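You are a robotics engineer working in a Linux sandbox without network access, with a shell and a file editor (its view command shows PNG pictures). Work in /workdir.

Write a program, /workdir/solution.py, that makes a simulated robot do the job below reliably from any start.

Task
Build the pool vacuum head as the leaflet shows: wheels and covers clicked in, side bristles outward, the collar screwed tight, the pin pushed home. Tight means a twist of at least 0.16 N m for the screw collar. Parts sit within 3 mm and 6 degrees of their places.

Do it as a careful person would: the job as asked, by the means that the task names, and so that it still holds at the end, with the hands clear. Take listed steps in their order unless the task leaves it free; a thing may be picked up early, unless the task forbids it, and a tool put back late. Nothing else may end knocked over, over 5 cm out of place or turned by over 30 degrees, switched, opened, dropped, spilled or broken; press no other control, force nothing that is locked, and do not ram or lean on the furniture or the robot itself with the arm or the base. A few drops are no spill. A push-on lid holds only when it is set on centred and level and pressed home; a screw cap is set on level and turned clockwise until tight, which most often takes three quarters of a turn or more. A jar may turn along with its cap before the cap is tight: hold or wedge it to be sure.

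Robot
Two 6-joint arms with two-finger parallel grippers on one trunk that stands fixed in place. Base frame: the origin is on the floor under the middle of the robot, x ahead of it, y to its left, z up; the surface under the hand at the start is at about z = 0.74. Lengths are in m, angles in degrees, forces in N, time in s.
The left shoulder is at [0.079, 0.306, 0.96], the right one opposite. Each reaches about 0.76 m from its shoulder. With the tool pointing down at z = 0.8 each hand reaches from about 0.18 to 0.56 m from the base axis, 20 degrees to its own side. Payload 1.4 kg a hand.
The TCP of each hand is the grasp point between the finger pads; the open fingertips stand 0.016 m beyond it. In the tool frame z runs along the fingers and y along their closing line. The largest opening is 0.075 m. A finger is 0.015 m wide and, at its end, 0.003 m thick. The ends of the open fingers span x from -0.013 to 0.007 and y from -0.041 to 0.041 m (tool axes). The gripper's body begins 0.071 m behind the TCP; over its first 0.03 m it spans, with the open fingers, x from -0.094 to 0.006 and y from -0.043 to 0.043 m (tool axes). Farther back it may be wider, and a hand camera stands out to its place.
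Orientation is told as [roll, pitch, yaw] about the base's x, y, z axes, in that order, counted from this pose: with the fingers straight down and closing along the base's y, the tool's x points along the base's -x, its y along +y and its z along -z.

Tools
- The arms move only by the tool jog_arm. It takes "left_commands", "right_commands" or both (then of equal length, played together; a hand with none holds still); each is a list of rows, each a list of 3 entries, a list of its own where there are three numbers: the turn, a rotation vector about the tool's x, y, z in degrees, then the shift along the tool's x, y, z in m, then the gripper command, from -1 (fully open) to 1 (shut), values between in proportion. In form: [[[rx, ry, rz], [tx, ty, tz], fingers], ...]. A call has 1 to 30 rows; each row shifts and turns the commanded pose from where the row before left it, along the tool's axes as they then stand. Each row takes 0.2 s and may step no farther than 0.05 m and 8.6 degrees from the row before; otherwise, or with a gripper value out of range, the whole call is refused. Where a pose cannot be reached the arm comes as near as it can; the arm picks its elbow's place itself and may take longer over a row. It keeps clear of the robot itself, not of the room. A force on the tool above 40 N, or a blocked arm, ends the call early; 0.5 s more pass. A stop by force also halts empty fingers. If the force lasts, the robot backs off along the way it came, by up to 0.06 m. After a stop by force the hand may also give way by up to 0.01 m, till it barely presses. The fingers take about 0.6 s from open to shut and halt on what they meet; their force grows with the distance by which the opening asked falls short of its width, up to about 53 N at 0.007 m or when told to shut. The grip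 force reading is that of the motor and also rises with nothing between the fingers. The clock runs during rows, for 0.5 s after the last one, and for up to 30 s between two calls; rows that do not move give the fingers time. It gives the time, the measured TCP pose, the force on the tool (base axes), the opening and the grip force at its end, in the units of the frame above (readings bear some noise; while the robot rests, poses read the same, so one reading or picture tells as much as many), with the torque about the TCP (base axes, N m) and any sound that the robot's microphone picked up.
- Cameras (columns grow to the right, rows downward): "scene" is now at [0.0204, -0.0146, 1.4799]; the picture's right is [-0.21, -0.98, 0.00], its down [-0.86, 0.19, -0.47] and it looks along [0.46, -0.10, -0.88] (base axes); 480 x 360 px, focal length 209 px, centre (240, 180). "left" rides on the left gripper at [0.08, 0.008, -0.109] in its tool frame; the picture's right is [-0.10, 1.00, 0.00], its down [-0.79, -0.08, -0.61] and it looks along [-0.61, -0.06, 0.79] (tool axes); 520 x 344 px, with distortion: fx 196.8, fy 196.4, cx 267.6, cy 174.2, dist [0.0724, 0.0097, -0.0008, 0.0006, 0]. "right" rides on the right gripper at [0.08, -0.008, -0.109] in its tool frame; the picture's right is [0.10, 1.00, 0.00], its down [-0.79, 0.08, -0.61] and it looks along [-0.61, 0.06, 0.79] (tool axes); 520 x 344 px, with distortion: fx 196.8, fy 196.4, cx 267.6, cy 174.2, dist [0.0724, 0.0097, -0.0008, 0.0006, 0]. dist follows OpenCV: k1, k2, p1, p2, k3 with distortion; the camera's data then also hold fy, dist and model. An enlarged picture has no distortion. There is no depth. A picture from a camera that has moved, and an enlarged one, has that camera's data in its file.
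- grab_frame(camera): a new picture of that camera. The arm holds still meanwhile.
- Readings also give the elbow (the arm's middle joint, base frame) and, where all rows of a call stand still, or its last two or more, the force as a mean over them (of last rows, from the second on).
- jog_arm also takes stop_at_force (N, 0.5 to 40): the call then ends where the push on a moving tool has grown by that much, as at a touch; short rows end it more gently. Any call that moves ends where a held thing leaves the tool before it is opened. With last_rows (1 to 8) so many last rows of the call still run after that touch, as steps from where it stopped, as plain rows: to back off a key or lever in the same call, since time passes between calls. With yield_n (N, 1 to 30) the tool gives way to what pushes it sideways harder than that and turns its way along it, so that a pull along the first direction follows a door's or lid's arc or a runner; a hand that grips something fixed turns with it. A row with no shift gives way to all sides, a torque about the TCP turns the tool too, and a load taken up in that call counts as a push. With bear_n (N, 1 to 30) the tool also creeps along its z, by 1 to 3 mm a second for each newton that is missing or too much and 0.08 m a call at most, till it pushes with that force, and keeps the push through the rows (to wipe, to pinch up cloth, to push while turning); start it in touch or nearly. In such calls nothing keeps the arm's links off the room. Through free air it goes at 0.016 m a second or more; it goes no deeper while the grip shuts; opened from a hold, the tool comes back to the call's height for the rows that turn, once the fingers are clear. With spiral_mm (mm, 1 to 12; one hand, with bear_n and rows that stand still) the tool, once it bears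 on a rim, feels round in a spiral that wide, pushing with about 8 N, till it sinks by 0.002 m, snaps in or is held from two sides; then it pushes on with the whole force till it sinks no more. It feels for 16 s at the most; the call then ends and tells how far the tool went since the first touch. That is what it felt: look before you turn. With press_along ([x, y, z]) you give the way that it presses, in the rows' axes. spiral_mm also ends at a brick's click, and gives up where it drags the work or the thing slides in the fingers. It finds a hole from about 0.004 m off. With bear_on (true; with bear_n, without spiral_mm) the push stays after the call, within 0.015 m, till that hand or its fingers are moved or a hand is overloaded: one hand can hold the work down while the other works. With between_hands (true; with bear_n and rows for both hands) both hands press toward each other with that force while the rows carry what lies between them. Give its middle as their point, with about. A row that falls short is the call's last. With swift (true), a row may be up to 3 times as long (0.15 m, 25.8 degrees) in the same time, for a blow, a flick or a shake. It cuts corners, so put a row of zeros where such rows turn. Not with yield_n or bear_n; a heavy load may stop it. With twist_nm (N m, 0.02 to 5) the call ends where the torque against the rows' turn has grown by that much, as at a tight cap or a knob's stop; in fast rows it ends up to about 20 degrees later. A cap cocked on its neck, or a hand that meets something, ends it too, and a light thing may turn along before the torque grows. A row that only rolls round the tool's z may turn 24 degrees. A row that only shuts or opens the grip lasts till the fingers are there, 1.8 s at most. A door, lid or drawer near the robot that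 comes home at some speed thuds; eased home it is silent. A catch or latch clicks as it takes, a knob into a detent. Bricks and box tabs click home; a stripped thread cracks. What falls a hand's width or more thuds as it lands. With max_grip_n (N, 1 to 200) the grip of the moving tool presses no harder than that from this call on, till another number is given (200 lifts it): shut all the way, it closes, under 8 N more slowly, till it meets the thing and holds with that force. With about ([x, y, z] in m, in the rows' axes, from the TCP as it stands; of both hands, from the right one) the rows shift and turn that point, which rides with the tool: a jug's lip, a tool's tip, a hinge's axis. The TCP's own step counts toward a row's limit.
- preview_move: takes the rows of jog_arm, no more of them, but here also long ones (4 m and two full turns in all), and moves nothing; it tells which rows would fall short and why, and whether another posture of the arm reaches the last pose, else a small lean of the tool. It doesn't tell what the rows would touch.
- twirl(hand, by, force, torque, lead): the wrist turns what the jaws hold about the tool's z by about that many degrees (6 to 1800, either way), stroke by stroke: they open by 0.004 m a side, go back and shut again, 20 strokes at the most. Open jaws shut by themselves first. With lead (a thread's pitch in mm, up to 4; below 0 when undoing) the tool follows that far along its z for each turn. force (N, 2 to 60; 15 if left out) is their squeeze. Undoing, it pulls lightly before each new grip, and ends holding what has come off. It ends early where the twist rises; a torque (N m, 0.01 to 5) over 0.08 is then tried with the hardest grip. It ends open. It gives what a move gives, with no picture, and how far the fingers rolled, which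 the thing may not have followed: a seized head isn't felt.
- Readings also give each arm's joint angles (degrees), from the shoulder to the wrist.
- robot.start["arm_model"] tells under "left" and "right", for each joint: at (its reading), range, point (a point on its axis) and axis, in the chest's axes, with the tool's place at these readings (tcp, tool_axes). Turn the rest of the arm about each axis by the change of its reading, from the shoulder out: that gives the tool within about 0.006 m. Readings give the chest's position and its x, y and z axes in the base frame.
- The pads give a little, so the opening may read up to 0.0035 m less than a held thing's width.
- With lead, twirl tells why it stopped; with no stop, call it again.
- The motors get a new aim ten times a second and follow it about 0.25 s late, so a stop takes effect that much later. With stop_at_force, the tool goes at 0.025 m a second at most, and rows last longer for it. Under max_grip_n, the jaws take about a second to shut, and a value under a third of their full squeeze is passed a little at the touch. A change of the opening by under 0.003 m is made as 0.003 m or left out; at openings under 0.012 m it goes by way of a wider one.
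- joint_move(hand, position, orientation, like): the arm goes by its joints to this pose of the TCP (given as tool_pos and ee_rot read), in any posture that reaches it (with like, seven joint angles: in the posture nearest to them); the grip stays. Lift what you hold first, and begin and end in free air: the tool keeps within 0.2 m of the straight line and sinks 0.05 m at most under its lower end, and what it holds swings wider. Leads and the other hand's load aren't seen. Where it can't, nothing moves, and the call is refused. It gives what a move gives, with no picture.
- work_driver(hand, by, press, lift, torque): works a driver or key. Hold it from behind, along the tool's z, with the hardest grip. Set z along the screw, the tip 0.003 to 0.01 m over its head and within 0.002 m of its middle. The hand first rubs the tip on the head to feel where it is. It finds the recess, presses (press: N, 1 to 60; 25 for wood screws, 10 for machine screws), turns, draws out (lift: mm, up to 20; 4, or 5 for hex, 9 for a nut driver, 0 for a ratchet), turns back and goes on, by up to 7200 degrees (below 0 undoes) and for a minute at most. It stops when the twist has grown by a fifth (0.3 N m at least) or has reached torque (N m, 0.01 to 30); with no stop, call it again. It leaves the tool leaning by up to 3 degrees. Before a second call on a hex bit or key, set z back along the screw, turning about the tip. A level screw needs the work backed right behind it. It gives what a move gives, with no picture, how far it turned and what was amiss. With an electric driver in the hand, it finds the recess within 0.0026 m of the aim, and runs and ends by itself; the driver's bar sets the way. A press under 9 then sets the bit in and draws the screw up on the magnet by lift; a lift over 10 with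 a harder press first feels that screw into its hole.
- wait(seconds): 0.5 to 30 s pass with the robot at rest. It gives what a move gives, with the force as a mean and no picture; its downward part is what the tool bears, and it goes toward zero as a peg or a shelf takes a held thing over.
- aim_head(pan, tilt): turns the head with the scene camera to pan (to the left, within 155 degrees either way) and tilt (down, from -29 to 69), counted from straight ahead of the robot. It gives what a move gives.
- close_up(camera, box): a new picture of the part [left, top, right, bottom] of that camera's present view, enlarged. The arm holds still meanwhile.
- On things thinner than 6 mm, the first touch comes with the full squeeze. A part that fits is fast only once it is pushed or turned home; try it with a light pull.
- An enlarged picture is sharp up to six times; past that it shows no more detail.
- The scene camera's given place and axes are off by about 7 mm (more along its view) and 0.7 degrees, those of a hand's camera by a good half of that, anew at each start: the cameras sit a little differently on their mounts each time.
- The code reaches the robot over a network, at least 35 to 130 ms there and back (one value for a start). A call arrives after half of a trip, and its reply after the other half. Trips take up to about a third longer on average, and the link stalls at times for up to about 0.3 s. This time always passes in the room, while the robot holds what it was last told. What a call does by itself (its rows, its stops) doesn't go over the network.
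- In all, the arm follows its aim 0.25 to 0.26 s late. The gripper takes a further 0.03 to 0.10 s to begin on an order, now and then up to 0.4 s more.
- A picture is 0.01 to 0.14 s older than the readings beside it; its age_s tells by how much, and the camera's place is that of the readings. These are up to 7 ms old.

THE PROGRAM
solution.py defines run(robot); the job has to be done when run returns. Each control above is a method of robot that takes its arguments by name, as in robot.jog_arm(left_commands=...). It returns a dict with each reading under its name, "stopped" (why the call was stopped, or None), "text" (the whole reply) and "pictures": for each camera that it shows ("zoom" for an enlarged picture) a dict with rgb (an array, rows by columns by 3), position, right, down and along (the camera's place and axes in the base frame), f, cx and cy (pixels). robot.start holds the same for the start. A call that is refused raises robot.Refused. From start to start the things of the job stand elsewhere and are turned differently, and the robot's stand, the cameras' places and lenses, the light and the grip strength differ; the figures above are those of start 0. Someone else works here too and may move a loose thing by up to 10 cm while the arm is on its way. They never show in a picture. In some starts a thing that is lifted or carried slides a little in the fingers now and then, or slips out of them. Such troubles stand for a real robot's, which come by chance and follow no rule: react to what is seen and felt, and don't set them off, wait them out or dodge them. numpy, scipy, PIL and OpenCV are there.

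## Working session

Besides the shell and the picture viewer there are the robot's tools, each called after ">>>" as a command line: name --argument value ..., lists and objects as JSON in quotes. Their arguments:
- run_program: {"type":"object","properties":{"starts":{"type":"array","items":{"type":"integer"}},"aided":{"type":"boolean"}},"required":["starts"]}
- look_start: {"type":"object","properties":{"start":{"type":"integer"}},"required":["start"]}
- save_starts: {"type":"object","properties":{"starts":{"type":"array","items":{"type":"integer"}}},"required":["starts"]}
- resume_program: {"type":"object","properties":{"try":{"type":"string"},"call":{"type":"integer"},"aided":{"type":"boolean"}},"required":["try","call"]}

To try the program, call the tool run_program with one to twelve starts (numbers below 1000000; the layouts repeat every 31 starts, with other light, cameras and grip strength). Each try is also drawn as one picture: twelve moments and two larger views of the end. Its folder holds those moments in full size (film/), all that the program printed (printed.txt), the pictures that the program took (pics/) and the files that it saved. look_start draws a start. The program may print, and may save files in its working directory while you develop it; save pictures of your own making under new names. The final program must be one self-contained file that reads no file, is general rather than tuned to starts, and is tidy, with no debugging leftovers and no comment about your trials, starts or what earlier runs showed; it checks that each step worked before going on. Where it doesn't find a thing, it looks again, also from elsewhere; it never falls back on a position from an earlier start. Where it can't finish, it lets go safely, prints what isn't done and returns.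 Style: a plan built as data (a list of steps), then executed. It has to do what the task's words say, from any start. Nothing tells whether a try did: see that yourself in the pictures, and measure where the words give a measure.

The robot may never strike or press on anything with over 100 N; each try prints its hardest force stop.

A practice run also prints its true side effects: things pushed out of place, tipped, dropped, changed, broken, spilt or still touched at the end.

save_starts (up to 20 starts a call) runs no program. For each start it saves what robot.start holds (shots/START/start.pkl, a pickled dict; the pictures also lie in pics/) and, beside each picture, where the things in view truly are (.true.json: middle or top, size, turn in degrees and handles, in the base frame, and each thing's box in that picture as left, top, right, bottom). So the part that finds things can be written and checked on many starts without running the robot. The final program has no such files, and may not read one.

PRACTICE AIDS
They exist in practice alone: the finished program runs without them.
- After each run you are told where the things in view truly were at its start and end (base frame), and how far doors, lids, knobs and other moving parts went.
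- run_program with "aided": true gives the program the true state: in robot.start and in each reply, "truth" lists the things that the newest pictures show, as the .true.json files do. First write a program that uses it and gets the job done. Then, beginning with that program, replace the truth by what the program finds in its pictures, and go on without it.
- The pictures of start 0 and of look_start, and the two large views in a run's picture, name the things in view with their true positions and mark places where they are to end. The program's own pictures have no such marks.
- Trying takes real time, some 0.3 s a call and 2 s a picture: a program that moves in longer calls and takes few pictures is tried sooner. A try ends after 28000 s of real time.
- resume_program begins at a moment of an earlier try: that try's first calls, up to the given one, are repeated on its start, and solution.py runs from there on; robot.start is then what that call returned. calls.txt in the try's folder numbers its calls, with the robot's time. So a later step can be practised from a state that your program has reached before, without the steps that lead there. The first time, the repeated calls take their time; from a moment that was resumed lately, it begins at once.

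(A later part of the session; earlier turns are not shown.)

```bash
cd /workdir && cat src/f_*.py
```

```text
# ---------------------------------------------------------------- room to move

def cloud(shape, gap):
    """Points, about gap apart, along the edges and across the faces of the shape's solids."""
    points = []
    for corners in shape.corners:
        for a, b, c in corners[ConvexHull(corners).simplices]:
            n = int(max(norm(a - b), norm(b - c), norm(c - a)) / gap) + 1
            w = grid(np.arange(n + 1), np.arange(n + 1)) / n
            w = w[w.sum(1) <= 1.001]
            points.append(a + w @ [b - a, c - a])
    points = np.vstack(points)
    points = points[np.argsort(-np.linalg.norm(points - points.mean(0), axis=1))]
    return points[np.unique(np.round(points / gap), axis=0, return_index=True)[1]].astype(np.float32)


@lru_cache(maxsize=256)
def finger_cloud(width):
    """The fingers, shut on a thing of that width and let go of it."""
    shut, loose = (cloud(finger_shape(w), 4 * MM) for w in (width + 3 * MM, min(WIDEST, width + 14 * MM)))
    keep = np.arange(len(shut)) % 4 == 0
    return np.r_[shut[(shut[:, 2] > 0) | keep], loose[loose[:, 2] > 0], loose[loose[:, 2] <= 0][::3]]


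def body_cloud():
    s = Shape()
    s.box((-94, 8), (-47, 47), (-105, -68), False)
    s.drum(38, -200, -105, at=(-44, 0))
    s.box((66, 97), (-23, 23), (-128, -95), False)
    s.box((0, 66), (-15, 15), (-135, -112), False)
    return cloud(s, 15 * MM)


BODY = body_cloud()
GUARDS = np.array([(x, y * c, z, r) for c in SIGNS for x, y, z, r in (      # balls that the robot keeps off its stand
    (-3, 35, -5, 36), (-3, 50, -49, 35), (77, 5, -128, 41), (-82, 46, -60, 40))]) * MM
STAND_EDGE = np.array([0.143, 0.85])
EYE, SIGHT = np.array([80, 0, -109]) * MM, unit([-0.42, 0, 0.9])


def placed(poses, points):
    poses = poses.astype(np.float32)
    return points @ poses[..., :3, :3].swapaxes(-1, -2) + poses[..., None, :3, 3]


class Relief:
    """The height of whatever stands on the table, with a narrow, a middling and a wide margin around it."""
    CELL, CORNER = 2 * MM, np.float32([-0.4, -1.0])

    def __init__(self, solids):
        top = np.full((1000, 700), TABLE, np.float32)
        for P in sorted((apply(T, c) for shape, T in solids for c in shape.corners), key=lambda P: P[:, 2].max()):
            hull = cv2.convexHull(np.round((P[:, :2] - self.CORNER) / self.CELL).astype(np.int32))
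            cv2.fillConvexPoly(top, hull, float(max(TABLE, P[:, 2].max())))
        self.maps = [cv2.dilate(top, cv2.getStructuringElement(cv2.MORPH_ELLIPSE, (n, n))) for n in (3, 9, 19)]

    def gap(self, P, margin):
        """How high the lowest of the points P is over what is under it."""
        cell = np.clip((P[..., :2] - self.CORNER) / self.CELL + 0.5, 0, [699, 999]).astype(int)
        return (P[..., 2] - self.maps[margin][cell[..., 1], cell[..., 0]]).min(-1)


def reach_cost(arm, tools, shifts):
    """How awkward the tool poses are for the arm, also when so shifted; infinite where it can't take them."""
    leeway = np.min([arm.chain.leeway(arm.calibration.rough_joints(pose(d) @ tools)) for d in shifts], 0)
    lean = np.arccos(np.clip(-tools[..., 2, 2], -1, 1))
    x, z = np.moveaxis(np.maximum(placed(tools, GUARDS[:, :3])[..., ::2] - STAND_EDGE, 0), -1, 0)
    room = (np.hypot(x, z) - GUARDS[:, 3]).min(-1)
    cost = ((lean / (30 * DEG)) ** 2 + (np.maximum(0, 22 * DEG - leeway) / (14 * DEG)) ** 2
            + (np.maximum(0, 50 * MM - room) / (20 * MM)) ** 2)
    return np.where((leeway > 2 * DEG) & (lean < 58 * DEG) & (room > 12 * MM), cost, np.inf)


def crowding_cost(tools, width, relief):
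    """How near the hand comes to things, and whether they block its camera; infinite where it would touch."""
    fingers, body = placed(tools, finger_cloud(width)), placed(tools, BODY)
    sight = placed(tools, np.float32(np.linspace(EYE, FINGERTIPS, 14)[:-2]))
    cost = 0.8 * (relief.gap(fingers, 1) < 0) + 1.0 * (relief.gap(body, 2) < 15 * MM) + 1.5 * (relief.gap(sight, 0) < 0)
    cost += 8 * ramp(body[..., 2].min(-1) - TABLE, 18 * MM, 5 * MM)
    return np.where((relief.gap(fingers, 0) > 0.5 * MM) & (relief.gap(body, 1) > 5 * MM), cost, np.inf)


def hold_costs(arm, poses, turns, holds, relief, shifts):
    """For each pose of a part and each hold: the cost with the best of the turns, and the tool's pose."""
    poses, turns, costs, chosen = np.array(poses)[:, None], np.array([pose(R=R) for R in turns]), [], []
    for hold in holds:
        tools = poses @ (turns @ hold.tool)
        cost, downward = np.full(tools.shape[:2], np.inf), tools[..., 2, 2] < -0.5
        cost[downward] = reach_cost(arm, tools[downward], shifts)
        cost[np.argsort(np.argsort(cost, -1), -1) >= max(3, 200 // len(poses))] = np.inf
        reached = np.isfinite(cost)
        batches = np.array_split(tools[reached], reached.sum() // 300 + 1)
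        cost[reached] += hold.cost + np.concatenate([crowding_cost(batch, hold.width, relief) for batch in batches])
        best = np.arange(len(poses)), cost.argmin(1)
        costs.append(cost[best])
        chosen.append(tools[best])
    return np.stack(costs, 1), np.stack(chosen, 1)


class Route:
    """The cheapest ways to bring a part of some kind to a seat, if need be by setting it down on the way.
    With `clear_of` it has to be set down, and well away from that pose."""
    RELAY = 4.0
    LIFTS = (UP * 0, UP * 0.045)

    def __init__(self, bench, arms, kind, seat, clear_of=None):
        self.bench, self.arms, self.kind, self.seat, self.clear_of = bench, arms, kind, seat, clear_of
        self.spots, self.relays, self.holds, self.rests = None, 0, kind.pinches, kind.rests
        if any(t.askew and t.kind is kind for t in bench.loose):
            self.widen()

    def widen(self):
        """Takes in the ways to right a part."""
        kind = self.kind
        self.spots, self.holds, self.rests = None, kind.pinches + kind.rolled_pinches(), [*kind.rests, *kind.attitudes()]

    def to_seat(self, arm, holds, relief, hover=True):
        kind, inward = self.kind, self.bench.deck[:3, :3] @ self.kind.inward
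        before = -inward * (kind.gates[0][0] + 12) * MM
        T = shifted(self.bench.deck @ kind.entering(self.seat), -inward * kind.short * MM)
        shifts = (0 * UP, before, before + UP * 0.02) if hover else [0 * UP]
        cost, tools = hold_costs(arm, [T], kind.either or kind.same, holds, relief, shifts)
        return np.where([hold.fits for hold in holds], cost[0], np.inf), tools[0]

    def places(self, relief, R):
        """Free places on the table for a part that lies so; for one that is put aside, also far from there."""
        places = grid(np.arange(0.24, 0.62, 0.012), np.arange(-0.6, 0.6, 0.012), [TABLE + MM])
        radius = np.linalg.norm(np.vstack(self.kind.shape.corners) @ R[:2].T, axis=1).max()
        ring = np.c_[np.r_[circle(12), circle(6) / 2] * radius, np.zeros(18)]
        free = self.bench.on_table(places, radius + 0.015) & (relief.gap(places[:, None] + ring, 2) > 0)
        if self.clear_of is None:
            free &= abs(places[:, 1]) < 0.42
        else:
            free &= np.linalg.norm(places - self.clear_of[:3, 3], axis=1) > 0.24
        places = places[free, :2]
        return places[spread(places, 28, np.linalg.norm(places - [0.3, 0], axis=1).argmin(), 0.04)] if free.any() else []

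    def find_spots(self, thing):
        """Poses in which to set the part down, and what it costs to go on from each."""
        kind, relief = self.kind, Relief(self.bench.obstacles(thing))
        lies = [(kind.lying(rz(a * DEG) @ R, x, y, 0), self.RELAY + 4 * bool(i)) for i, R in enumerate(self.rests)
                for x, y in self.places(relief, R)[:28 if i < len(kind.rests) else 16]
                for a in range(0, max(1, 360 if i else kind.period), 30)]
        if not lies:
            raise Trouble('there is no free place on the table')
        poses, tolls = (np.array(x) for x in zip(*lies))
        there = np.array([hold_costs(arm, poses, kind.same, self.holds, relief, self.LIFTS)[0] for arm in self.arms])
        onward = direct = np.array([self.to_seat(arm, self.holds, relief)[0] for arm in self.arms])
        for _ in range(4):
            rest = tolls + (there + onward[:, None]).min((0, 2))
            onward = np.minimum(direct, (there + rest[:, None]).min(1))
        if self.clear_of is not None:
            others = [t.T for t in self.bench.loose if t is not thing] + [self.bench.deck @ S for S in BRUSH.seats]
            rest = np.minimum(rest, 20) / 4 + [(0.25 / min(apart(T, other) for other in others)) ** 2 for T in poses]
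            onward = (there + rest[:, None]).min(1)
        self.spots = poses, rest, onward

    def options(self, thing):
        """Every way to take the thing: its cost, the arm, the hold and the tool's pose."""
        kind, relief = self.kind, Relief(self.bench.obstacles(thing))
        sunk = UP * max(0, TABLE - kind.bottom(thing.T))
        for i, arm in enumerate(self.arms):
            cost, tools = hold_costs(arm, [shifted(thing.T, sunk)], kind.same, self.holds, relief, self.LIFTS)
            onward = self.spots[2][i] if self.spots else self.to_seat(arm, self.holds, relief)[0]
            for c, hold, tool in zip(cost[0] + onward, self.holds, tools[0]):
                repeats = sum(angle(R.T @ tool[:3, :3]) < 15 * DEG for R in thing.tried)
                yield c + 3 * repeats, arm, hold, shifted(tool, -sunk)

    def pick(self, thing, near=None):
        """The best way to take the thing; one near a given arm and pose is preferred."""
        def rank(option):
            cost, arm, _, tool = option
            return cost + 0.7 * (near is not None and (near[0] is not arm or angle((inv(tool) @ near[1])[:3, :3]) > 0.26))
        best = min(self.options(thing), key=rank)
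        if not self.spots and (best[0] > self.RELAY + 1 or self.clear_of is not None):
            self.find_spots(thing)
            best = min(self.options(thing), key=rank)
        return best

    def choose(self, things):
        """The thing that is best taken next."""
        things = sorted(things, key=lambda thing: min(option[0] for option in self.options(thing)))
        if self.pick(things[0])[0] > self.RELAY + 1:
            things.sort(key=lambda thing: self.pick(thing)[0])
        return things[0]

    def place(self, arm, hold, afresh=False):
        """Where to take a part that is so held: the tool's pose there, and whether that is at the seat."""
        relief = Relief(self.bench.obstacles())
        (cost,), (tool,) = self.to_seat(arm, [hold], relief)
        if not np.isfinite(cost):
            (cost,), (tool,) = self.to_seat(arm, [hold], relief, hover=False)
            cost += 3
        cost += 100 * afresh
        if cost > self.RELAY + 2 + 2 * self.relays:
            if not self.spots:
                self.find_spots(None)
            poses, rest, _ = self.spots
            costs, tools = hold_costs(arm, poses, self.kind.same, [hold], relief, self.LIFTS)
            costs = costs[:, 0] + np.minimum(rest, 50) + 2 * np.linalg.norm(poses[:, :2, 3] - arm.T[:2, 3], axis=1)
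            if costs.min() < cost:
                self.relays += 1
                return tools[costs.argmin(), 0], False
        if np.isfinite(cost):
            return tool, True
        if self.rests is not self.kind.rests:
            raise Trouble('there is no place within reach for it')
        self.widen()
        return self.place(arm, hold, afresh)


def best_hold(arms, busy, poses, holds, relief, spans=(1,)):
    """The arm, and its tool's poses, with which to hold a part through a span of successive ones of these poses."""
    options = []
    for arm in arms:
        cost, tools = hold_costs(arm, poses, [np.eye(3)], holds, relief, (0 * UP, 0.025 * UP))
        options += [(cost[i:i + span, j].max() + 0.7 * (arm is not busy) - span / 2, arm, tools[i:i + span, j])
                    for span in spans for i, j in np.ndindex(len(poses) - span + 1, len(holds))]
    cost, arm, tools = min(options, key=lambda o: o[0])
    note('best hold', '%.1f' % cost, len(tools), arm.side, arm.calibration.joints(tools[0]) / DEG, arm.calibration.joints(tools[-1]) / DEG)  # DEV
    if not np.isfinite(cost):
        raise Trouble('neither hand gets at it')
    return arm, tools


def best_pull(arms, thing, relief):
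    """The arm, the tool's pose with the fingertips on or just behind a part, and the way to draw it from there."""
    kind, options = thing.kind, []
    top, half = np.r_[thing.T[:2, 3], kind.top(thing.T) - MM], abs(kind.shape.corners[0]).max(0)
    for arm in arms:
        x, y, _ = top - arm.chain.root
        heading = rz(np.arctan2(y, x))
        turns = [heading @ ry(-a) @ rz(h) @ DOWN for a, h in grid(np.arange(20, 58, 6), [-90, -45, 0, 45, 90]) * DEG]
        for aside in (0, -25, 25, -45, 45):
            out = heading @ rz(aside * DEG)[:, 0]
            track = top - np.outer(np.linspace(0, 0.08, 9), out)
            if relief.gap(track * [1, 1, 0] + UP * (TABLE + MM), 2) < 0:
                continue
            for beyond in np.linspace(0, (half / np.maximum(abs(out @ thing.T[:3, :3]), 1e-6)).min() + 8 * MM, 6):
                tools = np.array([pose(top + out * beyond, R) @ pose([0, 0, -16 * MM]) for R in turns])
                cost = reach_cost(arm, tools, (0 * UP, 0.025 * UP, -0.07 * out)) / 4 + abs(aside) / 45 - beyond / 0.01
                cost += sum(crowding_cost(pose(UP * 5 * MM - out * d) @ tools, 0, relief) for d in (0, 0.035, 0.07)) / 3
                options.append((cost.min(), arm, tools[cost.argmin()], -0.07 * out))
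    cost, *best = min(options, key=lambda o: o[0], default=[np.inf])
    if not np.isfinite(cost):
        raise Trouble(f'the {kind.name} is out of reach')
    return best


def spread(points, count, first, least=0.0):
    """Indices of up to so many points that lie far from each other."""
    chosen, distance = [first], np.linalg.norm(points - points[first], axis=1)
    while len(chosen) < count and distance.max() > least:
        chosen.append(distance.argmax())
        distance = np.minimum(distance, np.linalg.norm(points - points[chosen[-1]], axis=1))
    return chosen


def viewpoints(arm, point, distances, relief, clear=0.03):
    """Tool poses from which the hand's camera looks down at the point past the fingertips, and their joints."""
    tools = np.array([pose(point, rz(h) @ ry(-a) @ rx(b) @ DOWN) @ pose(-EYE - SIGHT * d) for h, a, b, d in
                      grid(np.arange(0, 360, 15) * DEG, np.array([-30, -15, 0, 12, 25]) * DEG,
                           np.array([-15, 0, 15]) * DEG, distances)])
    q = arm.calibration.rough_joints(tools)
    good = arm.chain.leeway(q) > 12 * DEG
    good[good] = relief.gap(placed(tools[good], np.r_[BODY, finger_cloud(WIDEST)]), 2) > clear
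    return tools[good], q[good]


def way_over(arm, goal, relief, load):
    """The lowest path by which the tool, with a load's points, passes from over its place to over the goal."""
    width = max(arm.opening, (1 - arm.fingers) * WIDEST / 2)
    points = np.r_[BODY, finger_cloud(round(width, 3))[::3], load].astype(np.float32)
    ends, best = (arm.T, goal), (np.inf, None)
    for height in np.arange(min(T[2, 3] for T in ends), 1.1, 0.012):
        a, b = (arm.calibration.joints(shifted(T, UP * max(0, height - T[2, 3]))) for T in ends)
        middle = arm.calibration.pose((a + b) / 2)
        outward = unit((middle[:3, 3] - arm.chain.root) * [1, 1, 0])
        for detour in (0, -0.06, 0.06, -0.12, -0.18) if apart(*ends) > 0.12 else (0,):
            via = arm.calibration.joints(shifted(middle, outward * detour + UP * max(0, height - middle[2, 3])))
            path = np.r_[np.linspace(a, via, 16), np.linspace(via, b, 16)[1:]]
            cost = height + 0.15 * abs(detour)
            if cost < best[0] and relief.gap(placed(np.array([arm.calibration.pose(q) for q in path]), points),
                                             2).min() > 12 * MM:
                best = cost, (a, via, b)
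        if height > best[0]:
            break
    if best[1] is None:
        raise Trouble('there is no free way')
    return best[1]
```

```bash
cd /workdir && sed -n 1,330p src/g_*.py
```

```text
# ---------------------------------------------------------------- the work

class Worker:
    """Moves one arm at a time, and knows what it holds."""

    def __init__(self, robot):
        self.robot, self.bench = robot, Bench(robot)
        self.arms = [Arm(robot, 'left'), Arm(robot, 'right')]
        self.arm = self.kind = self.hold = self.fallen = None
        self.clarity, self.vain_sweeps = 0.0, 0

    # -- getting about

    def hand(self):
        """The hand and what it holds, as they hide things from its camera."""
        return [(hand_shape(self.arm.opening), self.arm.T)] + ([(self.kind.shape, self.held())] if self.hold else [])

    def held(self):
        return self.arm.T @ inv(self.hold.tool)

    def carry(self, kind, hold=None):
        self.kind, self.hold, self.clarity = kind, hold, 0.0
        self.bench.carried, self.arm.load = kind, kind.weight if kind else 0.0

    def travel(self, goal):
        """Goes up, over all that is in the way, and down to the goal."""
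        arm = self.arm
        load = apply(inv(self.hold.tool), cloud(self.kind.shape, 12 * MM)) if self.hold else np.zeros((0, 3))
        start, via, end = way_over(arm, goal, Relief(self.bench.airspace()), load)
        if norm(offset(arm.T, arm.calibration.pose(start))[:3]) > 5 * MM:
            arm.line(arm.calibration.pose(start))
        arm.follow([via, end], 5 * DEG)
        if norm(offset(arm.calibration.pose(end), goal)[:3]) > 5 * MM:
            arm.line(goal)

    def settle(self, tool, tolerance, at=FINGERTIPS):
        """Brings a point of the empty hand to its place, within so many mm."""
        if norm(apply(tool - self.arm.T, at)) > 5 * MM:
            self.arm.line(tool, learn=False)
        self.arm.trim(tool, at, tolerance * MM)
        if norm(apply(tool - self.arm.T, at)) > 6 * MM:
            raise Trouble('something holds the hand back')

    def park(self):
        if self.arm:
            self.travel(self.arm.calibration.pose(PARKED))

    def use(self, arm):
        if arm is not self.arm:
            self.park()
            self.arm = arm
        arm.resume()

    # -- getting ready

    def clear_view(self):
        for arm in self.arms:
            arm.resume()
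            raised = arm.calibration.joints(shifted(arm.T, UP * max(0, 1.0 - arm.T[2, 3])))
            arm.follow([raised, np.r_[-60 * DEG, PARKED[1:]], PARKED], 6 * DEG)

    def survey(self):
        self.park()
        self.bench.overview()

    def find_fingers(self):
        """Corrects the camera's place on the hand by the outline of the fingers."""
        arm, fits = self.arm, []
        for width in (0.025, 0.055):
            arm.open(width)
            pic, fingers = arm.picture(apply(arm.T, np.array([0, 0, -5 * MM])), 2.7), finger_shape(arm.opening)
            pic.T, along = arm.mount, arm.mount[:3, 2]
            pic.maps['dark'] = ramp(pic.image.max(2), 84, 43)
            starts = search(fingers, 'dark', [pose(along * d * MM) for d in (-5, 0, 5)], pic, (), 0.012, along)
            T, quality = max((fit(fingers, T, [pic], belief(4, 0.4), (), (3, 2, 1, 0.5), pose()) for _, T in starts),
                             key=lambda f: f[1])
            dev_fit('fingers', arm.side, quality, T, pic, fingers, ())  # DEV
            if quality > 0.5:
                fits.append(offset(pose(), T))
        arm.open(WIDEST)
        if fits:
            arm.mount = inv(moved(pose(), np.mean(fits, 0))) @ arm.mount
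        return bool(fits)

    def calibrate(self, arm):
        """Learns where the tool truly is from views of the deck in many postures."""
        self.use(arm)
        relief, deck = Relief(self.bench.airspace()), self.bench.deck
        side = np.sign(arm.chain.root[1])
        points = [apply(deck, np.array([0, y * side, 0])) for y in (0.11, 0.02, -0.06)]
        fingers_found, tried = False, []
        for _ in range(16):
            close = len(arm.calibration.views) >= 3
            distances = np.array((0.22, 0.27) if close else (0.27, 0.33)) + 0.08 * self.bench.missing(FORK)
            found = [viewpoints(arm, p, distances, relief, 0.03 if close else 0.06) for p in points]
            tools, q = (np.concatenate(x) for x in zip(*found))
            gaps = [np.linalg.norm((q - other) * [1.5, 1.5, 1, 1, 1.5, 0.5], axis=1) for other in tried]
            best = np.min(gaps, 0).argmax() if tried else reach_cost(arm, tools, [0 * UP]).argmin()
            tried.append(q[best])
            self.travel(tools[best])
            fingers_found = fingers_found or self.find_fingers()
            pics = [arm.picture(), arm.picture(apply(arm.T, np.array([0.01, 0, 0.09])), 1.8)]
            T, quality = self.bench.sight_deck(pics, self.hand(), 0.025 if close else 0.055, calibrated=False)
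            note('calib', '%.2f' % quality, offset(arm.T, deck @ inv(T) @ arm.T) / np.repeat([MM, DEG], 3))  # DEV
            if fingers_found and quality > 0.38:
                arm.calibration.learn(arm.q, arm.strain, deck @ inv(T) @ arm.T)
            if len(arm.calibration.views) >= 10:
                return
        if len(arm.calibration.views) < 5:
            raise Trouble('the hand camera does not make out the deck')

    # -- looking for parts

    def unseen(self):
        return [kind for kind in PARTS if self.bench.missing(kind) > 0]

    def go_to_view(self, point, distances=(0.28, 0.34), unlike=(), along=-UP):
        """Brings a hand's camera to where it looks at that point of the table, about along that way and from another
        side than in those pictures; False if neither gets there."""
        point, relief, options = np.r_[point[:2], TABLE], Relief(self.bench.airspace()), []
        distances = (0.31, 0.34, 0.37) if self.bench.missing(FORK) else distances
        for arm in [self.arm] if self.hold else self.arms:
            tools = viewpoints(arm, point, distances, relief)[0]
            rays = tools[:, :3, :3] @ SIGHT
            costs = 8 * (1 - rays @ along) + reach_cost(arm, tools, [0 * UP]) / 2 + (arm is not self.arm)
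            for pic in unlike:
                costs += 30 * np.maximum(0, rays @ unit(point - pic.T[:3, 3]) - 0.78) + 2 * (arm is not self.arm)
            options += [(cost, arm, tool) for cost, tool in zip(costs, tools) if np.isfinite(cost)]
        if options:
            _, arm, tool = min(options, key=lambda o: o[0])
            self.use(arm)
            if not self.hold:
                arm.prepare(WIDEST)
            self.travel(tool)
        return bool(options)

    def find_fallen(self, kind, around):
        """Looks there for a part that may lie in any way and on anything."""
        if self.go_to_view(around):
            for T in self.bench.suspects(kind, self.arm.picture(), self.hand(), pose(around))[:3]:
                views = []
                for _ in range(3):
                    if self.go_to_view(T[:3, 3], (0.21, 0.25, 0.3), [wide for wide, _ in views]):
                        views.append((self.arm.picture(), self.arm.picture(T[:3, 3], 2.8)))
                dev_views(self, kind, T, views)  # DEV
                if views and self.bench.identify(kind, T[:3, 3], views):
                    return
                self.bench.mistaken.append((kind, T))

    def sweep(self):
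        """Looks over the table with the hands' cameras till all parts are found, first behind the tall things."""
        bench = self.bench
        eye = np.array(self.robot.start['pictures']['scene']['position'])
        shadows = [t.T[:3, 3] + 0.07 * unit((t.T[:3, 3] - eye) * [1, 1, 0]) for t in bench.loose if t.kind is FORK]
        places = [bench.middle + [x, y, 0] for x, y in (
            (0.17, -0.2), (0.17, -0.42), (-0.08, -0.48), (-0.08, -0.26), (0.17, 0.0),
            (0.17, 0.2), (0.17, 0.42), (-0.08, 0.48), (-0.08, 0.26), (-0.12, 0.0))]
        for point in shadows + places:
            if self.unseen() and self.go_to_view(point):
                bench.survey(self.arm.picture(), self.hand(), pose(point), 0.17)
                note('sweep', point, [k.name for k in self.unseen()])  # DEV
        for point in [bench.middle + [0, 0.1, 0], bench.middle - [0, 0.1, 0]] + places:
            for kind in self.unseen():
                self.find_fallen(kind, point)
        self.vain_sweeps += bool(self.unseen())

    # -- taking a part

    def take(self, route, thing):
        kind, bench, near = route.kind, self.bench, None
        for _ in range(4):
            cost, arm, hold, tool = route.pick(thing, near)
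            if not np.isfinite(cost):
                raise Trouble(f'the {kind.name} is out of reach')
            above = shifted(tool, UP * max(0.04, kind.top(thing.T) + 0.045 - tool[2, 3]))
            if near and arm is near[0] and apart(tool, near[1]) < 0.03 and angle(tool[:3, :3].T @ near[1][:3, :3]) < 0.35:
                break
            self.use(arm)
            roomy = Relief(bench.obstacles(thing)).gap(placed(above, finger_cloud(WIDEST)), 2) > 5 * MM
            arm.prepare(WIDEST if roomy else hold.width + 18 * MM)
            self.travel(above)
            self.inspect(thing)
            near = arm, tool
        note('take', kind.name, arm.side, '%.1f' % cost, 'at', thing.T[:3, 3] * 1e3, 'w', hold.width, 'q', arm.calibration.joints(tool) / DEG)  # DEV
        grasp, thing.tried = inv(thing.T) @ tool, (*thing.tried, tool[:3, :3])
        arm.prepare(hold.width + 18 * MM)
        arm.line(shifted(tool, UP * (above[2, 3] - tool[2, 3] - 0.02)))
        if not bench.inspect(arm, thing):
            self.inspect(thing)
            if apart(thing.T @ grasp, tool) > 8 * MM or angle((inv(tool) @ thing.T @ grasp)[:3, :3]) > 15 * DEG:
                raise Trouble(f'the {kind.name} has been moved')
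        arm.line(thing.T @ grasp)
        bench.inspect(arm, thing)
        self.settle(thing.T @ grasp, kind.aim)
        arm.shut(kind.squeeze)
        note('grip', arm.opening * 1e3, hold.width * 1e3, arm.reply[arm.side + '_grasp_force'])  # DEV
        if not -4.5 * MM < arm.opening - hold.width < 2.5 * MM:
            arm.open(hold.width + 18 * MM)
            raise Trouble(f'the fingers did not shut on the {kind.name} as they should')
        bench.loose.remove(thing)
        twin = min((thing.T @ pose(R=S) for S in kind.same), key=lambda T: angle((inv(T @ hold.tool) @ tool)[:3, :3]))
        grasp = inv(twin) @ arm.T
        self.carry(kind, replace(hold, tool=grasp @ pose([0, apply(inv(grasp) @ hold.tool, FINGERTIPS)[1], 0])))
        arm.line(shifted(arm.T, UP * 0.025))
        self.sight_held()

    def inspect(self, thing):
        if len(thing.tried) > 3 or not self.bench.inspect(self.arm, thing, rough=True):
            self.bench.loose.remove(thing)
            self.bench.mistaken.append((thing.kind, thing.T))
            raise Lost(f'the {thing.kind.name} is not where it was')

    def check_grip(self):
        if self.hold and self.arm.opening < self.hold.width - 6 * MM:
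            self.fallen = self.kind, self.held()[:3, 3]
            self.carry(None)
            raise Lost(f'the {self.fallen[0].name} has slipped out of the fingers')

    def sight_held(self, pic=None, others=()):
        """Measures how the part sits in the fingers, and looks farther if it seems to have slid."""
        self.check_grip()
        kind, arm, T, tips = self.kind, self.arm, self.held(), self.arm.T @ pose(FINGERTIPS)
        pic = pic or arm.picture(T[:3, 3], kind.zoom)
        others, info = self.hand()[:1] + list(others), belief((2, 1, 2), (1.5, 4, 1.5), arm.T[:3, :3])
        line = self.hold.tool[:3, 1]
        square = turn_onto((line * (abs(line) > 0.17)) @ self.hold.tool[:3, :3], [0, 1, 0])
        best = measure(kind.shape, T, [pic], info, others, tips @ pose(R=square) @ inv(tips) @ T)
        if best[1] < max(0.3, 0.8 * self.clarity):
            for turn in (0, -7, 7, -15, 15, -25, 25)[:1 if kind is WHEEL else 7]:
                starts = [tips @ pose([x, 0, z], ry(turn * DEG)) @ inv(tips) @ T
                          for x, z in grid([0, -5, 5], [0, -5, 5, 10]) * MM]
                start = Outline(kind.shape, starts[0], [pic], others).best(starts, info, 2.5, 1)[0]
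                found = fit(kind.shape, start, [pic], info, others, (1.5, 0.6))
                best = found if found[1] > best[1] + 0.06 else best
        dev_fit('held', kind.name, best[1], best[0], pic, kind.shape, others)  # DEV
        d = offset(inv(arm.T) @ T, inv(arm.T) @ best[0]) / np.repeat([MM, DEG], 3)  # DEV
        if abs(d).max() > 1 or not self.clarity or best[1] < 0.8 * self.clarity: note('held', '%.2f' % best[1], d, 'w %.1f' % (arm.opening * 1e3))  # DEV
        self.hold, self.clarity = replace(self.hold, tool=inv(best[0]) @ arm.T), best[1]

    def let_go(self):
        arm, width = self.arm, self.hold.width
        self.carry(None)
        arm.relax()
        arm.open(width + 14 * MM)
        arm.rise(0.04)

    def set_down(self, tool):
        arm, kind = self.arm, self.kind
        part = tool @ inv(self.hold.tool)
        self.travel(shifted(tool, UP * 0.018))
        self.sight_held()
        arm.line(shifted(part @ self.hold.tool, -UP * 2 * MM), learn=False)
        T = kind.settled(self.held())
        self.bench.loose.append(Thing(kind, kind.lying(T[:3, :3], *T[:2, 3], 0), askew=T[2, 2] < 0.2 and kind is not WHEEL))
        self.let_go()

    def put_down(self):
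        route = Route(self.bench, self.arms, self.kind, self.kind.seats[0])
        self.set_down(route.place(self.arm, self.hold, afresh=True)[0])

    def put_aside(self, thing, clear_of):
        route = Route(self.bench, self.arms, thing.kind, thing.kind.seats[0], clear_of)
        self.take(route, thing)
        self.set_down(route.place(self.arm, self.hold, afresh=True)[0])

    def draw_nearer(self, thing):
        """Draws a part that lies far out over the table with the tips of the shut fingers."""
        arm, tool, pull = best_pull(self.arms, thing, Relief(self.bench.obstacles(thing)))
        note('pull', arm.side, thing.T[:3, 3] * 1e3, tool[:3, 3] * 1e3, pull * 1e3, arm.calibration.joints(tool) / DEG)  # DEV
        self.use(arm)
        arm.prepare(0)
        self.travel(shifted(tool, UP * 0.025))
        arm.line(tool, learn=False)
        try:
            arm.load = -3.0
            arm.line(shifted(tool, pull), 2 * DEG, learn=False)
        finally:
            arm.load = 0.0
        arm.relax()
        arm.rise(0.04)
        self.bench.loose.remove(thing)
        self.survey()
        self.sweep()

    def make_room(self, route, thing):
        """For a part that neither hand gets at: puts aside what is in the way, or else draws the part nearer."""
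        bench = self.bench
        if self.go_to_view(thing.T[:3, 3], (0.2, 0.26, 0.32)):
            self.inspect(thing)
        if np.isfinite(route.pick(thing)[0]):
            at_limit = all(apart(thing.T, pose(arm.chain.root)) > 0.65 for arm in self.arms)
            return self.draw_nearer(thing) if at_limit else None
        for other in sorted(bench.loose, key=lambda t: apart(t.T, thing.T)):
            if other is not thing and other.kind in PARTS and (other.kind is FORK or apart(other.T, thing.T) < 0.17):
                bench.loose.remove(other)
                cost = Route(bench, self.arms, route.kind, route.seat).pick(thing)[0]
                bench.loose.append(other)
                if np.isfinite(cost):
                    return self.put_aside(other, thing.T)
        self.draw_nearer(thing)

    # -- at the deck

    def sight_seat(self, reach=0.0):
        """Measures the deck, which may be off by `reach`, and the held part together; gives the enlarged picture."""
        self.check_grip()
        arm, bench = self.arm, self.bench
        close = (self.held()[:3, 3], self.kind.zoom) if self.hold else (apply(arm.T, np.array([0, 0, 0.03])), 1.9)
        pics = [arm.picture(*close)]
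        T, quality = (bench.deck, 0) if reach else bench.glimpse_deck(pics[0], self.hand())
        for reach in (max(reach, 6 * MM), 30 * MM):
            if quality < 0.37:
                pics = pics if len(pics) > 1 else [arm.picture(), *pics]
                T, quality = max((T, quality), bench.sight_deck(pics, self.hand(), reach), key=lambda f: f[1])
        d = offset(bench.deck, T) / np.repeat([MM, DEG], 3)  # DEV
        if abs(d).max() > 2.5 or quality < 0.4: note('deck', '%.2f' % quality, d)  # DEV
        if quality < 0.3:
            raise Lost('the deck is not where it was')
        bench.deck = T
        if self.hold:
            self.sight_held(pics[-1], bench.assembly())
        return pics[-1]

    def reach_on_deck(self, arm, tool, width, above=0.03):
        """Takes the empty hand down to a pose in the deck's frame."""
        self.use(arm)
        arm.prepare(width)
        self.travel(shifted(self.bench.deck @ tool, UP * above))
```

```bash
cd /workdir && sed -n 331,600p src/g_*.py
```

```text
        self.sight_seat(12 * MM)
        arm.line(shifted(self.bench.deck @ tool, UP * 0.012))
        self.sight_seat()
        self.settle(shifted(self.bench.deck @ tool, UP * 0.012), 1.5)
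        arm.line(self.bench.deck @ tool)
        self.sight_seat()

    def sight_fitted(self, part):
        """Where a fitted part is in the deck's frame."""
        kind, bench, pic = part.kind, self.bench, self.sight_seat(12 * MM)
        T, others = bench.deck @ part.T, self.hand() + bench.assembly(part)
        if kind is PIN:
            pic = self.arm.picture(T[:3, 3], 4.5)
        info = belief(0.4 + 3 * abs(np.array(kind.inward)), 3, bench.deck[:3, :3])
        starts = [shifted(T, -bench.deck[:3, :3] @ kind.inward * d * MM) for d in np.arange(0, kind.proud, 4)]
        guided = max((measure(kind.shape, start, [pic], info, others) for start in starts), key=lambda f: f[1])
        free = measure(kind.shape, guided[0], [pic], belief(6, 6), others)
        T, quality = free if free[1] > guided[1] + 0.12 else guided
        dev_fit('seated', kind.name, quality, T, pic, kind.shape, others, bench.deck @ part.T)  # DEV
        note('SEATED', kind.name, '%.2f %.2f' % (guided[1], free[1]), offset(part.T, inv(bench.deck) @ T) / np.repeat([MM, DEG], 3), offset(part.T, inv(bench.deck) @ free[0])[:3] / MM, self.arm.sounds)  # DEV
        if quality < 0.22:
            bench.fitted.remove(part)
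            raise Lost(f'the {kind.name} is not in its seat')
        return inv(bench.deck) @ T

    def tamp(self, part, high):
        """Presses a part home with the fingertips, harder and harder till it clicks."""
        kind, bench, tip = part.kind, self.bench, np.array([7, 0, 16]) * MM
        top = [0, 0, kind.top(part.T) - part.T[2, 3] + max(3, high) * MM]
        holds = [Pinch(pose(top, rz(h * DEG) @ ry(-a * DEG) @ DOWN) @ pose(-tip), 12 * MM, 0, True)
                 for h in (90, 270) for a in (5, 15, 25, 35)]
        arm, (tool,) = best_hold(self.arms, self.arm, [bench.deck @ pose(part.T[:3, 3])], holds, Relief(bench.obstacles()))
        tool = inv(bench.deck) @ tool
        self.reach_on_deck(arm, shifted(tool, UP * 4 * MM), 12 * MM)
        self.settle(bench.deck @ shifted(tool, UP * 4 * MM), 1.2, tip)
        arm.line(bench.deck @ shifted(tool, -UP * 6 * MM), learn=False)
        with suppress(Halted):
            for force in (15, 24, 31, 38, 46)[:5 if kind.clicks else 2]:
                if not self.clicked():
                    arm.press(-UP * force, tip)
                    note('tamp', force, np.array(arm.reply[arm.side + '_wrist_force']), (apply(inv(bench.deck) @ arm.T, tip) - apply(tool, tip)) / MM)  # DEV
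        arm.relax()
        arm.rise(0.04)

    def clicked(self):
        return any(arm.sounds.rfind('snap') > arm.sounds.rfind('pop') for arm in self.arms)

    def hush(self):
        for arm in self.arms:
            arm.sounds = ''


class Seating:
    """Brings the held part through its gates into its seat. Lengths are in mm, along the deck's axes.

    One big joint drives the part in, as that keeps its line best; others steer it beforehand. What the camera
    tells is a little off, so it keeps odds on where the opening truly is, and betters them with every try."""
    OFFSETS = np.linspace(-5, 5, 51)

    def __init__(self, worker, seat, tool):
        self.worker, self.arm, self.kind, self.bench = worker, worker.arm, worker.kind, worker.bench
        self.inward = np.array(self.kind.inward, float)
        self.across = np.eye(3)[self.inward == 0]
        self.seated = inv(self.bench.deck) @ tool @ inv(worker.hold.tool)
        self.seated[:3, 3] = self.kind.entering(seat)[:3, 3]
        self.nose = self.inward * self.kind.nose * MM
        self.joints = ([1, 3, 4] if self.inward[2] else [0, 1, 3]) + [5] * bool(self.kind.period)
        self.driver, self.farther = np.arange(6) == self.joints[0], self.kind.farther
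        radii = np.hypot(*np.meshgrid(self.OFFSETS, self.OFFSETS))
        self.odds = np.exp(-0.5 * (radii / 0.7) ** 2) + 0.03 * np.exp(-0.5 * (radii / 2) ** 2)

    def ray(self):
        return unit((inv(self.worker.hold.tool) - self.arm.mount)[:3, 3]) @ (inv(self.arm.T) @ self.bench.deck)[:3, :3]

    def tip(self):
        return apply(inv(self.worker.hold.tool), self.nose)

    def way(self):
        return self.bench.deck[:3, :3] @ self.inward

    def goal(self, before, aim=(0, 0)):
        away = np.dot(aim, self.across) + self.farther * self.ray() - before * self.inward
        return self.bench.deck @ shifted(self.seated, away * MM) @ self.worker.hold.tool

    def drive(self, distance, q):
        """The driver's turn that takes the nose inward by that distance."""
        return self.driver * distance * MM / (self.way() @ self.arm.chain.jacobian(q, self.tip())[:3, self.joints[0]])

    def standing(self):
        """How far the nose is before the seat, how far it is off to the sides, and the part's tilt."""
        part = inv(self.bench.deck) @ self.worker.held()
        miss = (apply(part, self.nose) - apply(self.seated, self.nose)) / MM - self.farther * self.ray()
        axis = (part @ inv(self.seated))[:3, :3] @ self.inward
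        return -miss @ self.inward, self.across @ miss, norm(np.cross(axis, self.inward))

    def look(self, reach=0.0):
        self.worker.sight_seat(reach)
        note('standing', '%.1f' % self.standing()[0], self.standing()[1], rotvec((inv(self.bench.deck) @ self.worker.held() @ inv(self.seated))[:3, :3]) / DEG)  # DEV

    def next_gate(self):
        before, _, tilt = self.standing()
        return next((gate for gate in self.kind.gates if before + 22 * tilt > gate[0] - 2.2), None)

    def chances(self, play, offsets):
        return ndtr((play - abs(self.OFFSETS - offsets)) / 0.3)

    def best_aim(self, gate):
        A, B = (self.chances(play, self.OFFSETS[:, None]) for play in gate[1:])
        return self.OFFSETS[list(np.unravel_index((A @ self.odds @ B).argmax(), A.shape))]

    def approach(self):
        """Sights the seat from over the whole assembly."""
        hover = self.goal(self.kind.gates[0][0] + 8)
        bottom = self.kind.bottom(hover @ inv(self.worker.hold.tool))
        self.worker.travel(shifted(hover, UP * max(0.01, self.bench.top() + 0.012 - bottom)))
        self.arm.resume()
        self.look(12 * MM)

    def set_out(self, gate):
        """Goes, with all joints, to where a stroke leads into the gate with the part level."""
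        q = self.arm.calibration.joints(self.goal(gate[0]))
        self.arm.line(self.arm.calibration.pose(q - self.drive(8, q)))
        self.look(6 * MM)

    def line_up(self, gate, aim):
        room, leeway = (6.5, 2.5) if gate is self.kind.gates[0] else (4.5, 1.4)
        tolerance = np.where(self.driver, leeway, np.clip(0.35 * min(gate[1:]), 0.22, 0.8)) * MM
        self.arm.trim(self.goal(gate[0], aim), self.tip(), tolerance, self.joints, self.drive(room, self.arm.q))

    def stroke(self, before):
        turns = self.arm.corrections(self.goal(before), self.tip(), self.joints)[0]
        with suppress(Halted):
            self.arm.follow(self.arm.q + turns * self.driver, 0.6 * DEG, self.driver, learn=False)

    def slide(self, before, aim=(0, 0)):
        with suppress(Halted):
            self.arm.line(self.goal(before, aim), 1.5 * DEG, learn=False)

    def insist(self):
        """A light push, under which a part that has landed on a lead-in slides on."""
        self.arm.press(self.way() * 3.5, self.tip(), self.way() * 3 * MM, 4)
        self.arm.relax(2)

    def try_gate(self, gate):
        before, _, tilt = self.standing()
        if before > gate[0] + 14 or tilt > 2.2 * DEG and gate is self.kind.gates[0]:
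            self.set_out(gate)
        aim = self.best_aim(gate)
        self.line_up(gate, aim)
        if min(gate[1:]) < 1:
            self.look()
            self.line_up(gate, aim)
        self.stroke(gate[0] - 8)
        self.look()
        if self.next_gate() is gate:
            note('INSIST')  # DEV
            self.insist()
            self.look()
        if self.next_gate() is gate:
            self.missed(gate, aim)
        note('GATE', gate[0], 'aim', aim, 'BLOCKED farther %.1f' % self.farther if self.next_gate() is gate else 'passed')  # DEV

    def missed(self, gate, aim):
        """Learns from a part that rests on the rim of a gate: how far off that is, and where the opening is not."""
        self.farther -= 0.6 * np.clip(self.standing()[0] - gate[0], -3, 3) * (self.ray() @ self.inward)
        self.farther = np.clip(self.farther, self.kind.farther - 4, self.kind.farther + 4)
        for at in (aim, self.standing()[1]):
            self.odds *= 1 - 0.55 * np.outer(*map(self.chances, gate[1:], at))

    def push_home(self):
        kind, arm = self.kind, self.arm
        with suppress(Halted):
            if self.standing()[0] > kind.short + 4:
                self.slide(kind.short)
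                self.look()
            left = max(0, self.standing()[0] - kind.short)
            for force in kind.pushes:
                if not self.worker.clicked():
                    arm.press(self.way() * force, self.tip(), self.way() * left * MM)
                    note('press', force, np.array(arm.reply[arm.side + '_wrist_force']))  # DEV
                left = 0

    def through(self):
        return self.next_gate() is None or self.worker.clicked()

    def run(self):
        self.approach()
        try:
            self.set_out(self.kind.gates[0])
            for _ in range(12):
                if not self.through():
                    self.try_gate(self.next_gate())
            if not self.through():
                raise Trouble(f'the {self.kind.name} does not go in')
            self.push_home()
        except Trouble:
            self.worker.check_grip()
            self.slide(self.kind.gates[0][0] + 10)
            raise
        self.worker.check_grip()
        self.bench.fitted.append(Thing(self.kind, self.seated))
        self.worker.let_go()


class ForkSeating(Seating):
    """The ribs beside the lug have no lead-in. So the fork comes tilted and a little short: its lower edge dips
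    between the ribs and is swept against the far one, and then the other edge is clear of the near one."""

    def insist(self):
        if self.next_gate() is self.kind.gates[0]:
            return super().insist()
        before = self.standing()[0]
        self.slide(before - 1.5, (9, 0))
        self.look()
        self.slide(before - 9, (6, 0))

    def push_home(self):
        self.seated = self.kind.like(self.kind.seats[0], self.seated)
        self.slide(3)
        self.look()
        super().push_home()


class PinSeating(Seating):
    """The pin goes in level. No single joint takes it far along its line, so that only brings its tip to the hole."""

    def next_gate(self):
        return self.kind.gates[0] if self.standing()[0] > 26 else None

    def try_gate(self, gate):
        aim = self.best_aim(gate)
        self.line_up(gate, aim)
        self.look()
        self.line_up(gate, aim)
        self.stroke(gate[0] - 4)
        self.look()
        self.slide(19)
        self.look()
        note('GATE', gate[0], 'aim', aim, 'BLOCKED' if self.next_gate() else 'passed')  # DEV
        if self.next_gate():
            self.missed(gate, aim)
            self.set_out(gate)

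    def push_home(self):
        """Held lightly, the pin follows its holes and does not jam."""
        self.arm.shut(8)
        for beyond in (0, 4, 8):
            if self.standing()[0] > self.kind.short:
                self.slide(5 - beyond)
                self.look()
                note('light', beyond, self.arm.reply[self.arm.side + '_grasp_force'])  # DEV


SEATINGS = {FORK: ForkSeating, PIN: PinSeating}
```

```bash
cd /workdir && cat src/h_*.py; cat tools/ed.py
```

```text
# ---------------------------------------------------------------- the steps

class Job(Worker):
    def get_ready(self):
        if self.bench.deck is None:
            self.clear_view()
        self.survey()
        note('missing', [k.name for k in self.unseen()])  # DEV
        for arm in self.arms[::-1]:
            if len(arm.calibration.views) < 5:
                self.calibrate(arm)
        self.sweep()

    def free_seat(self, kind):
        """Of the seats that are still empty, the one farthest from the parts."""
        bench = self.bench
        middle = np.mean([t.T for t in bench.loose if t.kind is kind] or [bench.deck], 0)
        seats = [S for S in kind.seats if not any(t.kind is kind and apart(t.T, S) < 0.01 for t in bench.fitted)]
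        return max(seats, key=lambda S: apart(bench.deck @ S, middle))

    def fetch(self, kind, seat):
        """Takes one of the loose parts of that kind, and gives its route."""
        for _ in range(4):
            route, things = Route(self.bench, self.arms, kind, seat), [t for t in self.bench.loose if t.kind is kind]
            things = [t for t in things if t.askew] or things
            if not things:
                raise Lost(f'no {kind.name} is in sight')
            thing = route.choose(things)
            if np.isfinite(route.pick(thing)[0]):
                self.take(route, thing)
                return route
            self.make_room(route, thing)
        raise Trouble(f'the {kind.name} is out of reach')

    def bring(self, kind):
        """Brings one part of that kind to a seat, if need be by way of the table."""
        if self.hold and self.kind is not kind:
            self.put_down()
        seat, afresh = self.free_seat(kind), bool(self.hold)
        route = Route(self.bench, self.arms, kind, seat) if self.hold else self.fetch(kind, seat)
        for _ in range(6):
            tool, at_seat = route.place(self.arm, self.hold, afresh)
            note('place', at_seat, tool[:3, 3] * 1e3, 'q', self.arm.calibration.joints(tool) / DEG)  # DEV
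            if at_seat:
                self.hush()
                return SEATINGS.get(kind, Seating)(self, seat, tool).run()
            self.set_down(tool)
            self.take(route, self.bench.loose[-1])
            afresh = False
        raise Trouble(f'the {kind.name} could not be brought to its seat')

    def mount(self, kind, count):
        """Sees to it that so many parts of that kind are home, going by the last one's click or else by its looks."""
        bench = self.bench
        if sum(t.kind is kind for t in bench.fitted) < count:
            self.bring(kind)
        part = bench.fitted[-1]
        for _ in range(3):
            if kind.clicks and self.clicked():
                return
            T = self.sight_fitted(part)
            miss, inward = offset(part.T, T), np.array(kind.inward)
            high, aside = -miss[:3] @ inward / MM, norm(np.cross(miss[:3], inward)) / MM
            askew = aside > 1.8 or norm(np.cross(miss[3:], inward)) > 5 * DEG
            if askew and kind is not PIN or high > (kind.gates[-1][0] - 2.2 if len(kind.pushes) > 1 else kind.proud):
                bench.fitted.remove(part)
                bench.loose.append(Thing(kind, bench.deck @ T, askew=True))
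                raise Trouble(f'the {kind.name} is not in its seat')
            if high < kind.proud and not kind.clicks:
                return
            self.tamp(part, high)
        raise Trouble(f'the {kind.name} does not go home')

    def last_fitted(self, kind):
        """The part that was fitted last; it is fitted anew if it has come off."""
        if self.bench.fitted[-1].kind is not kind:
            self.mount(kind, 1)
        return self.bench.fitted[-1]

    def poke_pin(self, pin, short):
        """Pushes the pin on with the backs of the shut fingers."""
        bench, way = self.bench, np.array(PIN.inward)
        holds = pinches((0, -16.7, -1.5), 0, [90], (39, 42, 45))
        behind = shifted(pin.T, -way * (short + 8 * MM))
        arm, (tool,) = best_hold(self.arms, self.arm, [bench.deck @ behind], holds, Relief(bench.obstacles(pin)))
        tool = inv(bench.deck) @ tool
        self.reach_on_deck(arm, tool, 0)
        with suppress(Halted):
            arm.line(bench.deck @ shifted(tool, way * (short + 12 * MM)), 1.5 * DEG, learn=False)
            note('poke', offset(tool, inv(bench.deck) @ arm.T)[:3] / MM - way * (short / MM + 8))  # DEV
            arm.press(bench.deck[:3, :3] @ way * 3, FINGERTIPS)
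            note('poke press', offset(tool, inv(bench.deck) @ arm.T)[:3] / MM - way * (short / MM + 8))  # DEV
        arm.relax()
        arm.line(bench.deck @ tool)
        arm.rise(0.04)

    def squeeze_pin(self, short):
        """Squeezes the pin on, with one finger on its head and one behind the post that stops it."""
        bench = self.bench
        grip = pinches((55, -4.6 - short / MM / 2, 42), 61, [0], [39])[0].tool
        arm = min(self.arms, key=lambda a: reach_cost(a, (bench.deck @ grip)[None], [0 * UP])[0] + (a is not self.arm))
        self.use(arm)
        arm.prepare(WIDEST)
        self.travel(shifted(bench.deck @ grip, UP * 0.04))
        for height in (0.012, 0):
            arm.line(shifted(bench.deck @ grip, UP * height))
            self.settle(shifted(bench.deck @ grip, UP * height), 1)
        note('squeeze at', offset(grip, inv(bench.deck) @ arm.T) / np.repeat([MM, DEG], 3), np.array(arm.reply[arm.side + '_wrist_force']))  # DEV
        for force in (10, 25):
            arm.shut(force)
            note('squeeze', force, 'w %.1f' % (arm.opening * 1e3), arm.reply[arm.side + '_grasp_force'])  # DEV
        home = 52.5 * MM < arm.opening < 54.8 * MM
        arm.open(arm.opening + 7 * MM)
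        arm.rise(0.04)
        return home

    def pin_shortfall(self, pin):
        self.go_to_view((self.bench.deck @ pin.T)[:3, 3], (0.22, 0.26, 0.3), along=unit([0, 0.4, -1]))
        return (pin.T - self.sight_fitted(pin))[1, 3]

    def push_pin(self):
        """Pushes the pin till it is seen to be home. If it sticks, the deck would slide, so then it is squeezed."""
        pin = self.last_fitted(PIN)
        short = self.pin_shortfall(pin)
        for squeeze in (False, False, True, False, True):
            if not squeeze or short > 14 * MM:
                self.poke_pin(pin, short)
            elif self.squeeze_pin(short):
                return
            short = self.pin_shortfall(pin)
            if short < 1.8 * MM:
                return
        raise Trouble('the pin does not go home')

    def screw_collar(self):
        """Turns the collar clockwise, stroke by stroke, till it is down and resists."""
        bench, collar = self.bench, self.last_fitted(COLLAR)
        poses = [bench.deck @ pose(collar.T[:3, 3] + UP * 4 * MM, rz(a * DEG)) for a in range(120, -121, -10)]
        arm, tools = best_hold(self.arms, self.arm, poses, COLLAR.pinches, Relief(bench.obstacles(collar)), (11, 9, 7))
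        tools, width = inv(bench.deck) @ tools, COLLAR.pinches[0].width + 12 * MM
        self.reach_on_deck(arm, tools[0], width)
        for _ in range(30):
            self.settle(bench.deck @ tools[0], 1.5)
            arm.shut(COLLAR.squeeze)
            q0, d0 = arm.T, bench.deck  # DEV
            if abs(arm.opening - COLLAR.pinches[0].width) > 3 * MM:
                arm.open(width)
                raise Trouble('the fingers did not shut on the collar as they should')
            path, tight = [arm.calibration.joints(bench.deck @ shifted(T, -UP * 3 * MM)) for T in tools], False
            try:
                arm.follow(path[1:], 2.5 * DEG, learn=False, twist_nm=0.35)
            except Halted:
                tight = any(arm.resists(np.sign(path[-1] - path[0])[5]) for _ in range(3))
            note('stroke', _, tight, 'w %.1f' % (arm.opening * 1e3), offset(q0, arm.T) / np.repeat([MM, DEG], 3), np.round(arm.reply[arm.side + '_moment'], 2).tolist(), np.array(arm.reply[arm.side + '_wrist_force']))  # DEV
            arm.relax(2)
            arm.open(width)
            reached = np.argmin([angle((inv(bench.deck @ T) @ arm.T)[:3, :3]) for T in tools])
            arm.follow([arm.calibration.joints(bench.deck @ T) for T in tools[max(0, reached - 1)::-1]])
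            high = (self.sight_fitted(collar) - collar.T)[2, 3]
            note('deck moved', offset(d0, bench.deck) / np.repeat([MM, DEG], 3))  # DEV
            if tight and high < 2 * MM:
                return arm.rise(0.04)
        raise Trouble('the collar does not get tight')

    def recover(self, trouble):
        """Gets the hand clear after a step has failed, and finds again what is lost."""
        if self.arm:
            with suppress(Lost):
                self.check_grip()
            with suppress(Halted):
                if not self.hold:
                    self.arm.open(max(self.arm.opening, 0.03))
                self.arm.rise(max(0.01, min(0.06, TABLE + 0.16 - self.arm.T[2, 3])))
        fallen, self.fallen = self.fallen, None
        if fallen and trouble:
            self.find_fallen(*fallen)
        if trouble and self.bench.deck is not None and (self.unseen() or isinstance(trouble, Lost) and not fallen):
            self.survey()
            self.sweep()

    def attempt(self, action, *arguments):
        """Does a step, in several tries if need be; gives what is amiss if none succeeds."""
        trouble, self.vain_sweeps = None, 0
        for _ in range(10):
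            if self.vain_sweeps > 2:
                break
            try:
                if trouble:
                    self.recover(trouble)
                return action(self, *arguments)
            except Exception as error:
                trouble = error
                note('TROUBLE', repr(error), '' if isinstance(error, Trouble) else __import__('traceback').format_exc())  # DEV
        return trouble

    def give_up(self):
        """Sets down what the hand holds, and takes the hands clear."""
        with suppress(Trouble, self.robot.Refused):
            self.recover(None)
            if self.hold:
                self.put_down()
            self.park()


def plan():
    steps = [('find the parts and calibrate the arms', Job.get_ready)]
    for kind in PARTS:
        count = len(kind.seats)
        steps += [(f'fit the {kind.name}' + f' no. {n}' * (count > 1), Job.mount, kind, n) for n in range(1, count + 1)]
        steps += [('screw the collar tight', Job.screw_collar)] * (kind is COLLAR)
    return steps + [('push the pin home', Job.push_pin), ('take the hands clear', Job.park)]


def run(robot):
    job, steps = Job(robot), plan()
    for i, (name, *step) in enumerate(steps):
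        trouble = job.attempt(*step)
        if trouble:
            job.give_up()
            print(f'Could not {name}: {trouble}.')
            print('Not done:', '; '.join(step[0] for step in steps[i:-1]))
            return
    print('The vacuum head is built.')
def sub(f,a,b,n=1):
    s=open(f).read(); assert s.count(a)>=1,(f,a); assert n==0 or s.count(a)==n,(f,a,s.count(a)); open(f,'w').write(s.replace(a,b))
def between(f,a,b,new):
    s=open(f).read(); i=s.index(a); j=s.index(b,i+1) if b else len(s); open(f,'w').write(s[:i]+new+s[j:])
A,B,C,D,E,F,G,H=['/workdir/src/'+n+'.py' for n in 'a_geometry b_models c_vision d_arm e_bench f_plan g_job h_steps'.split()]
```

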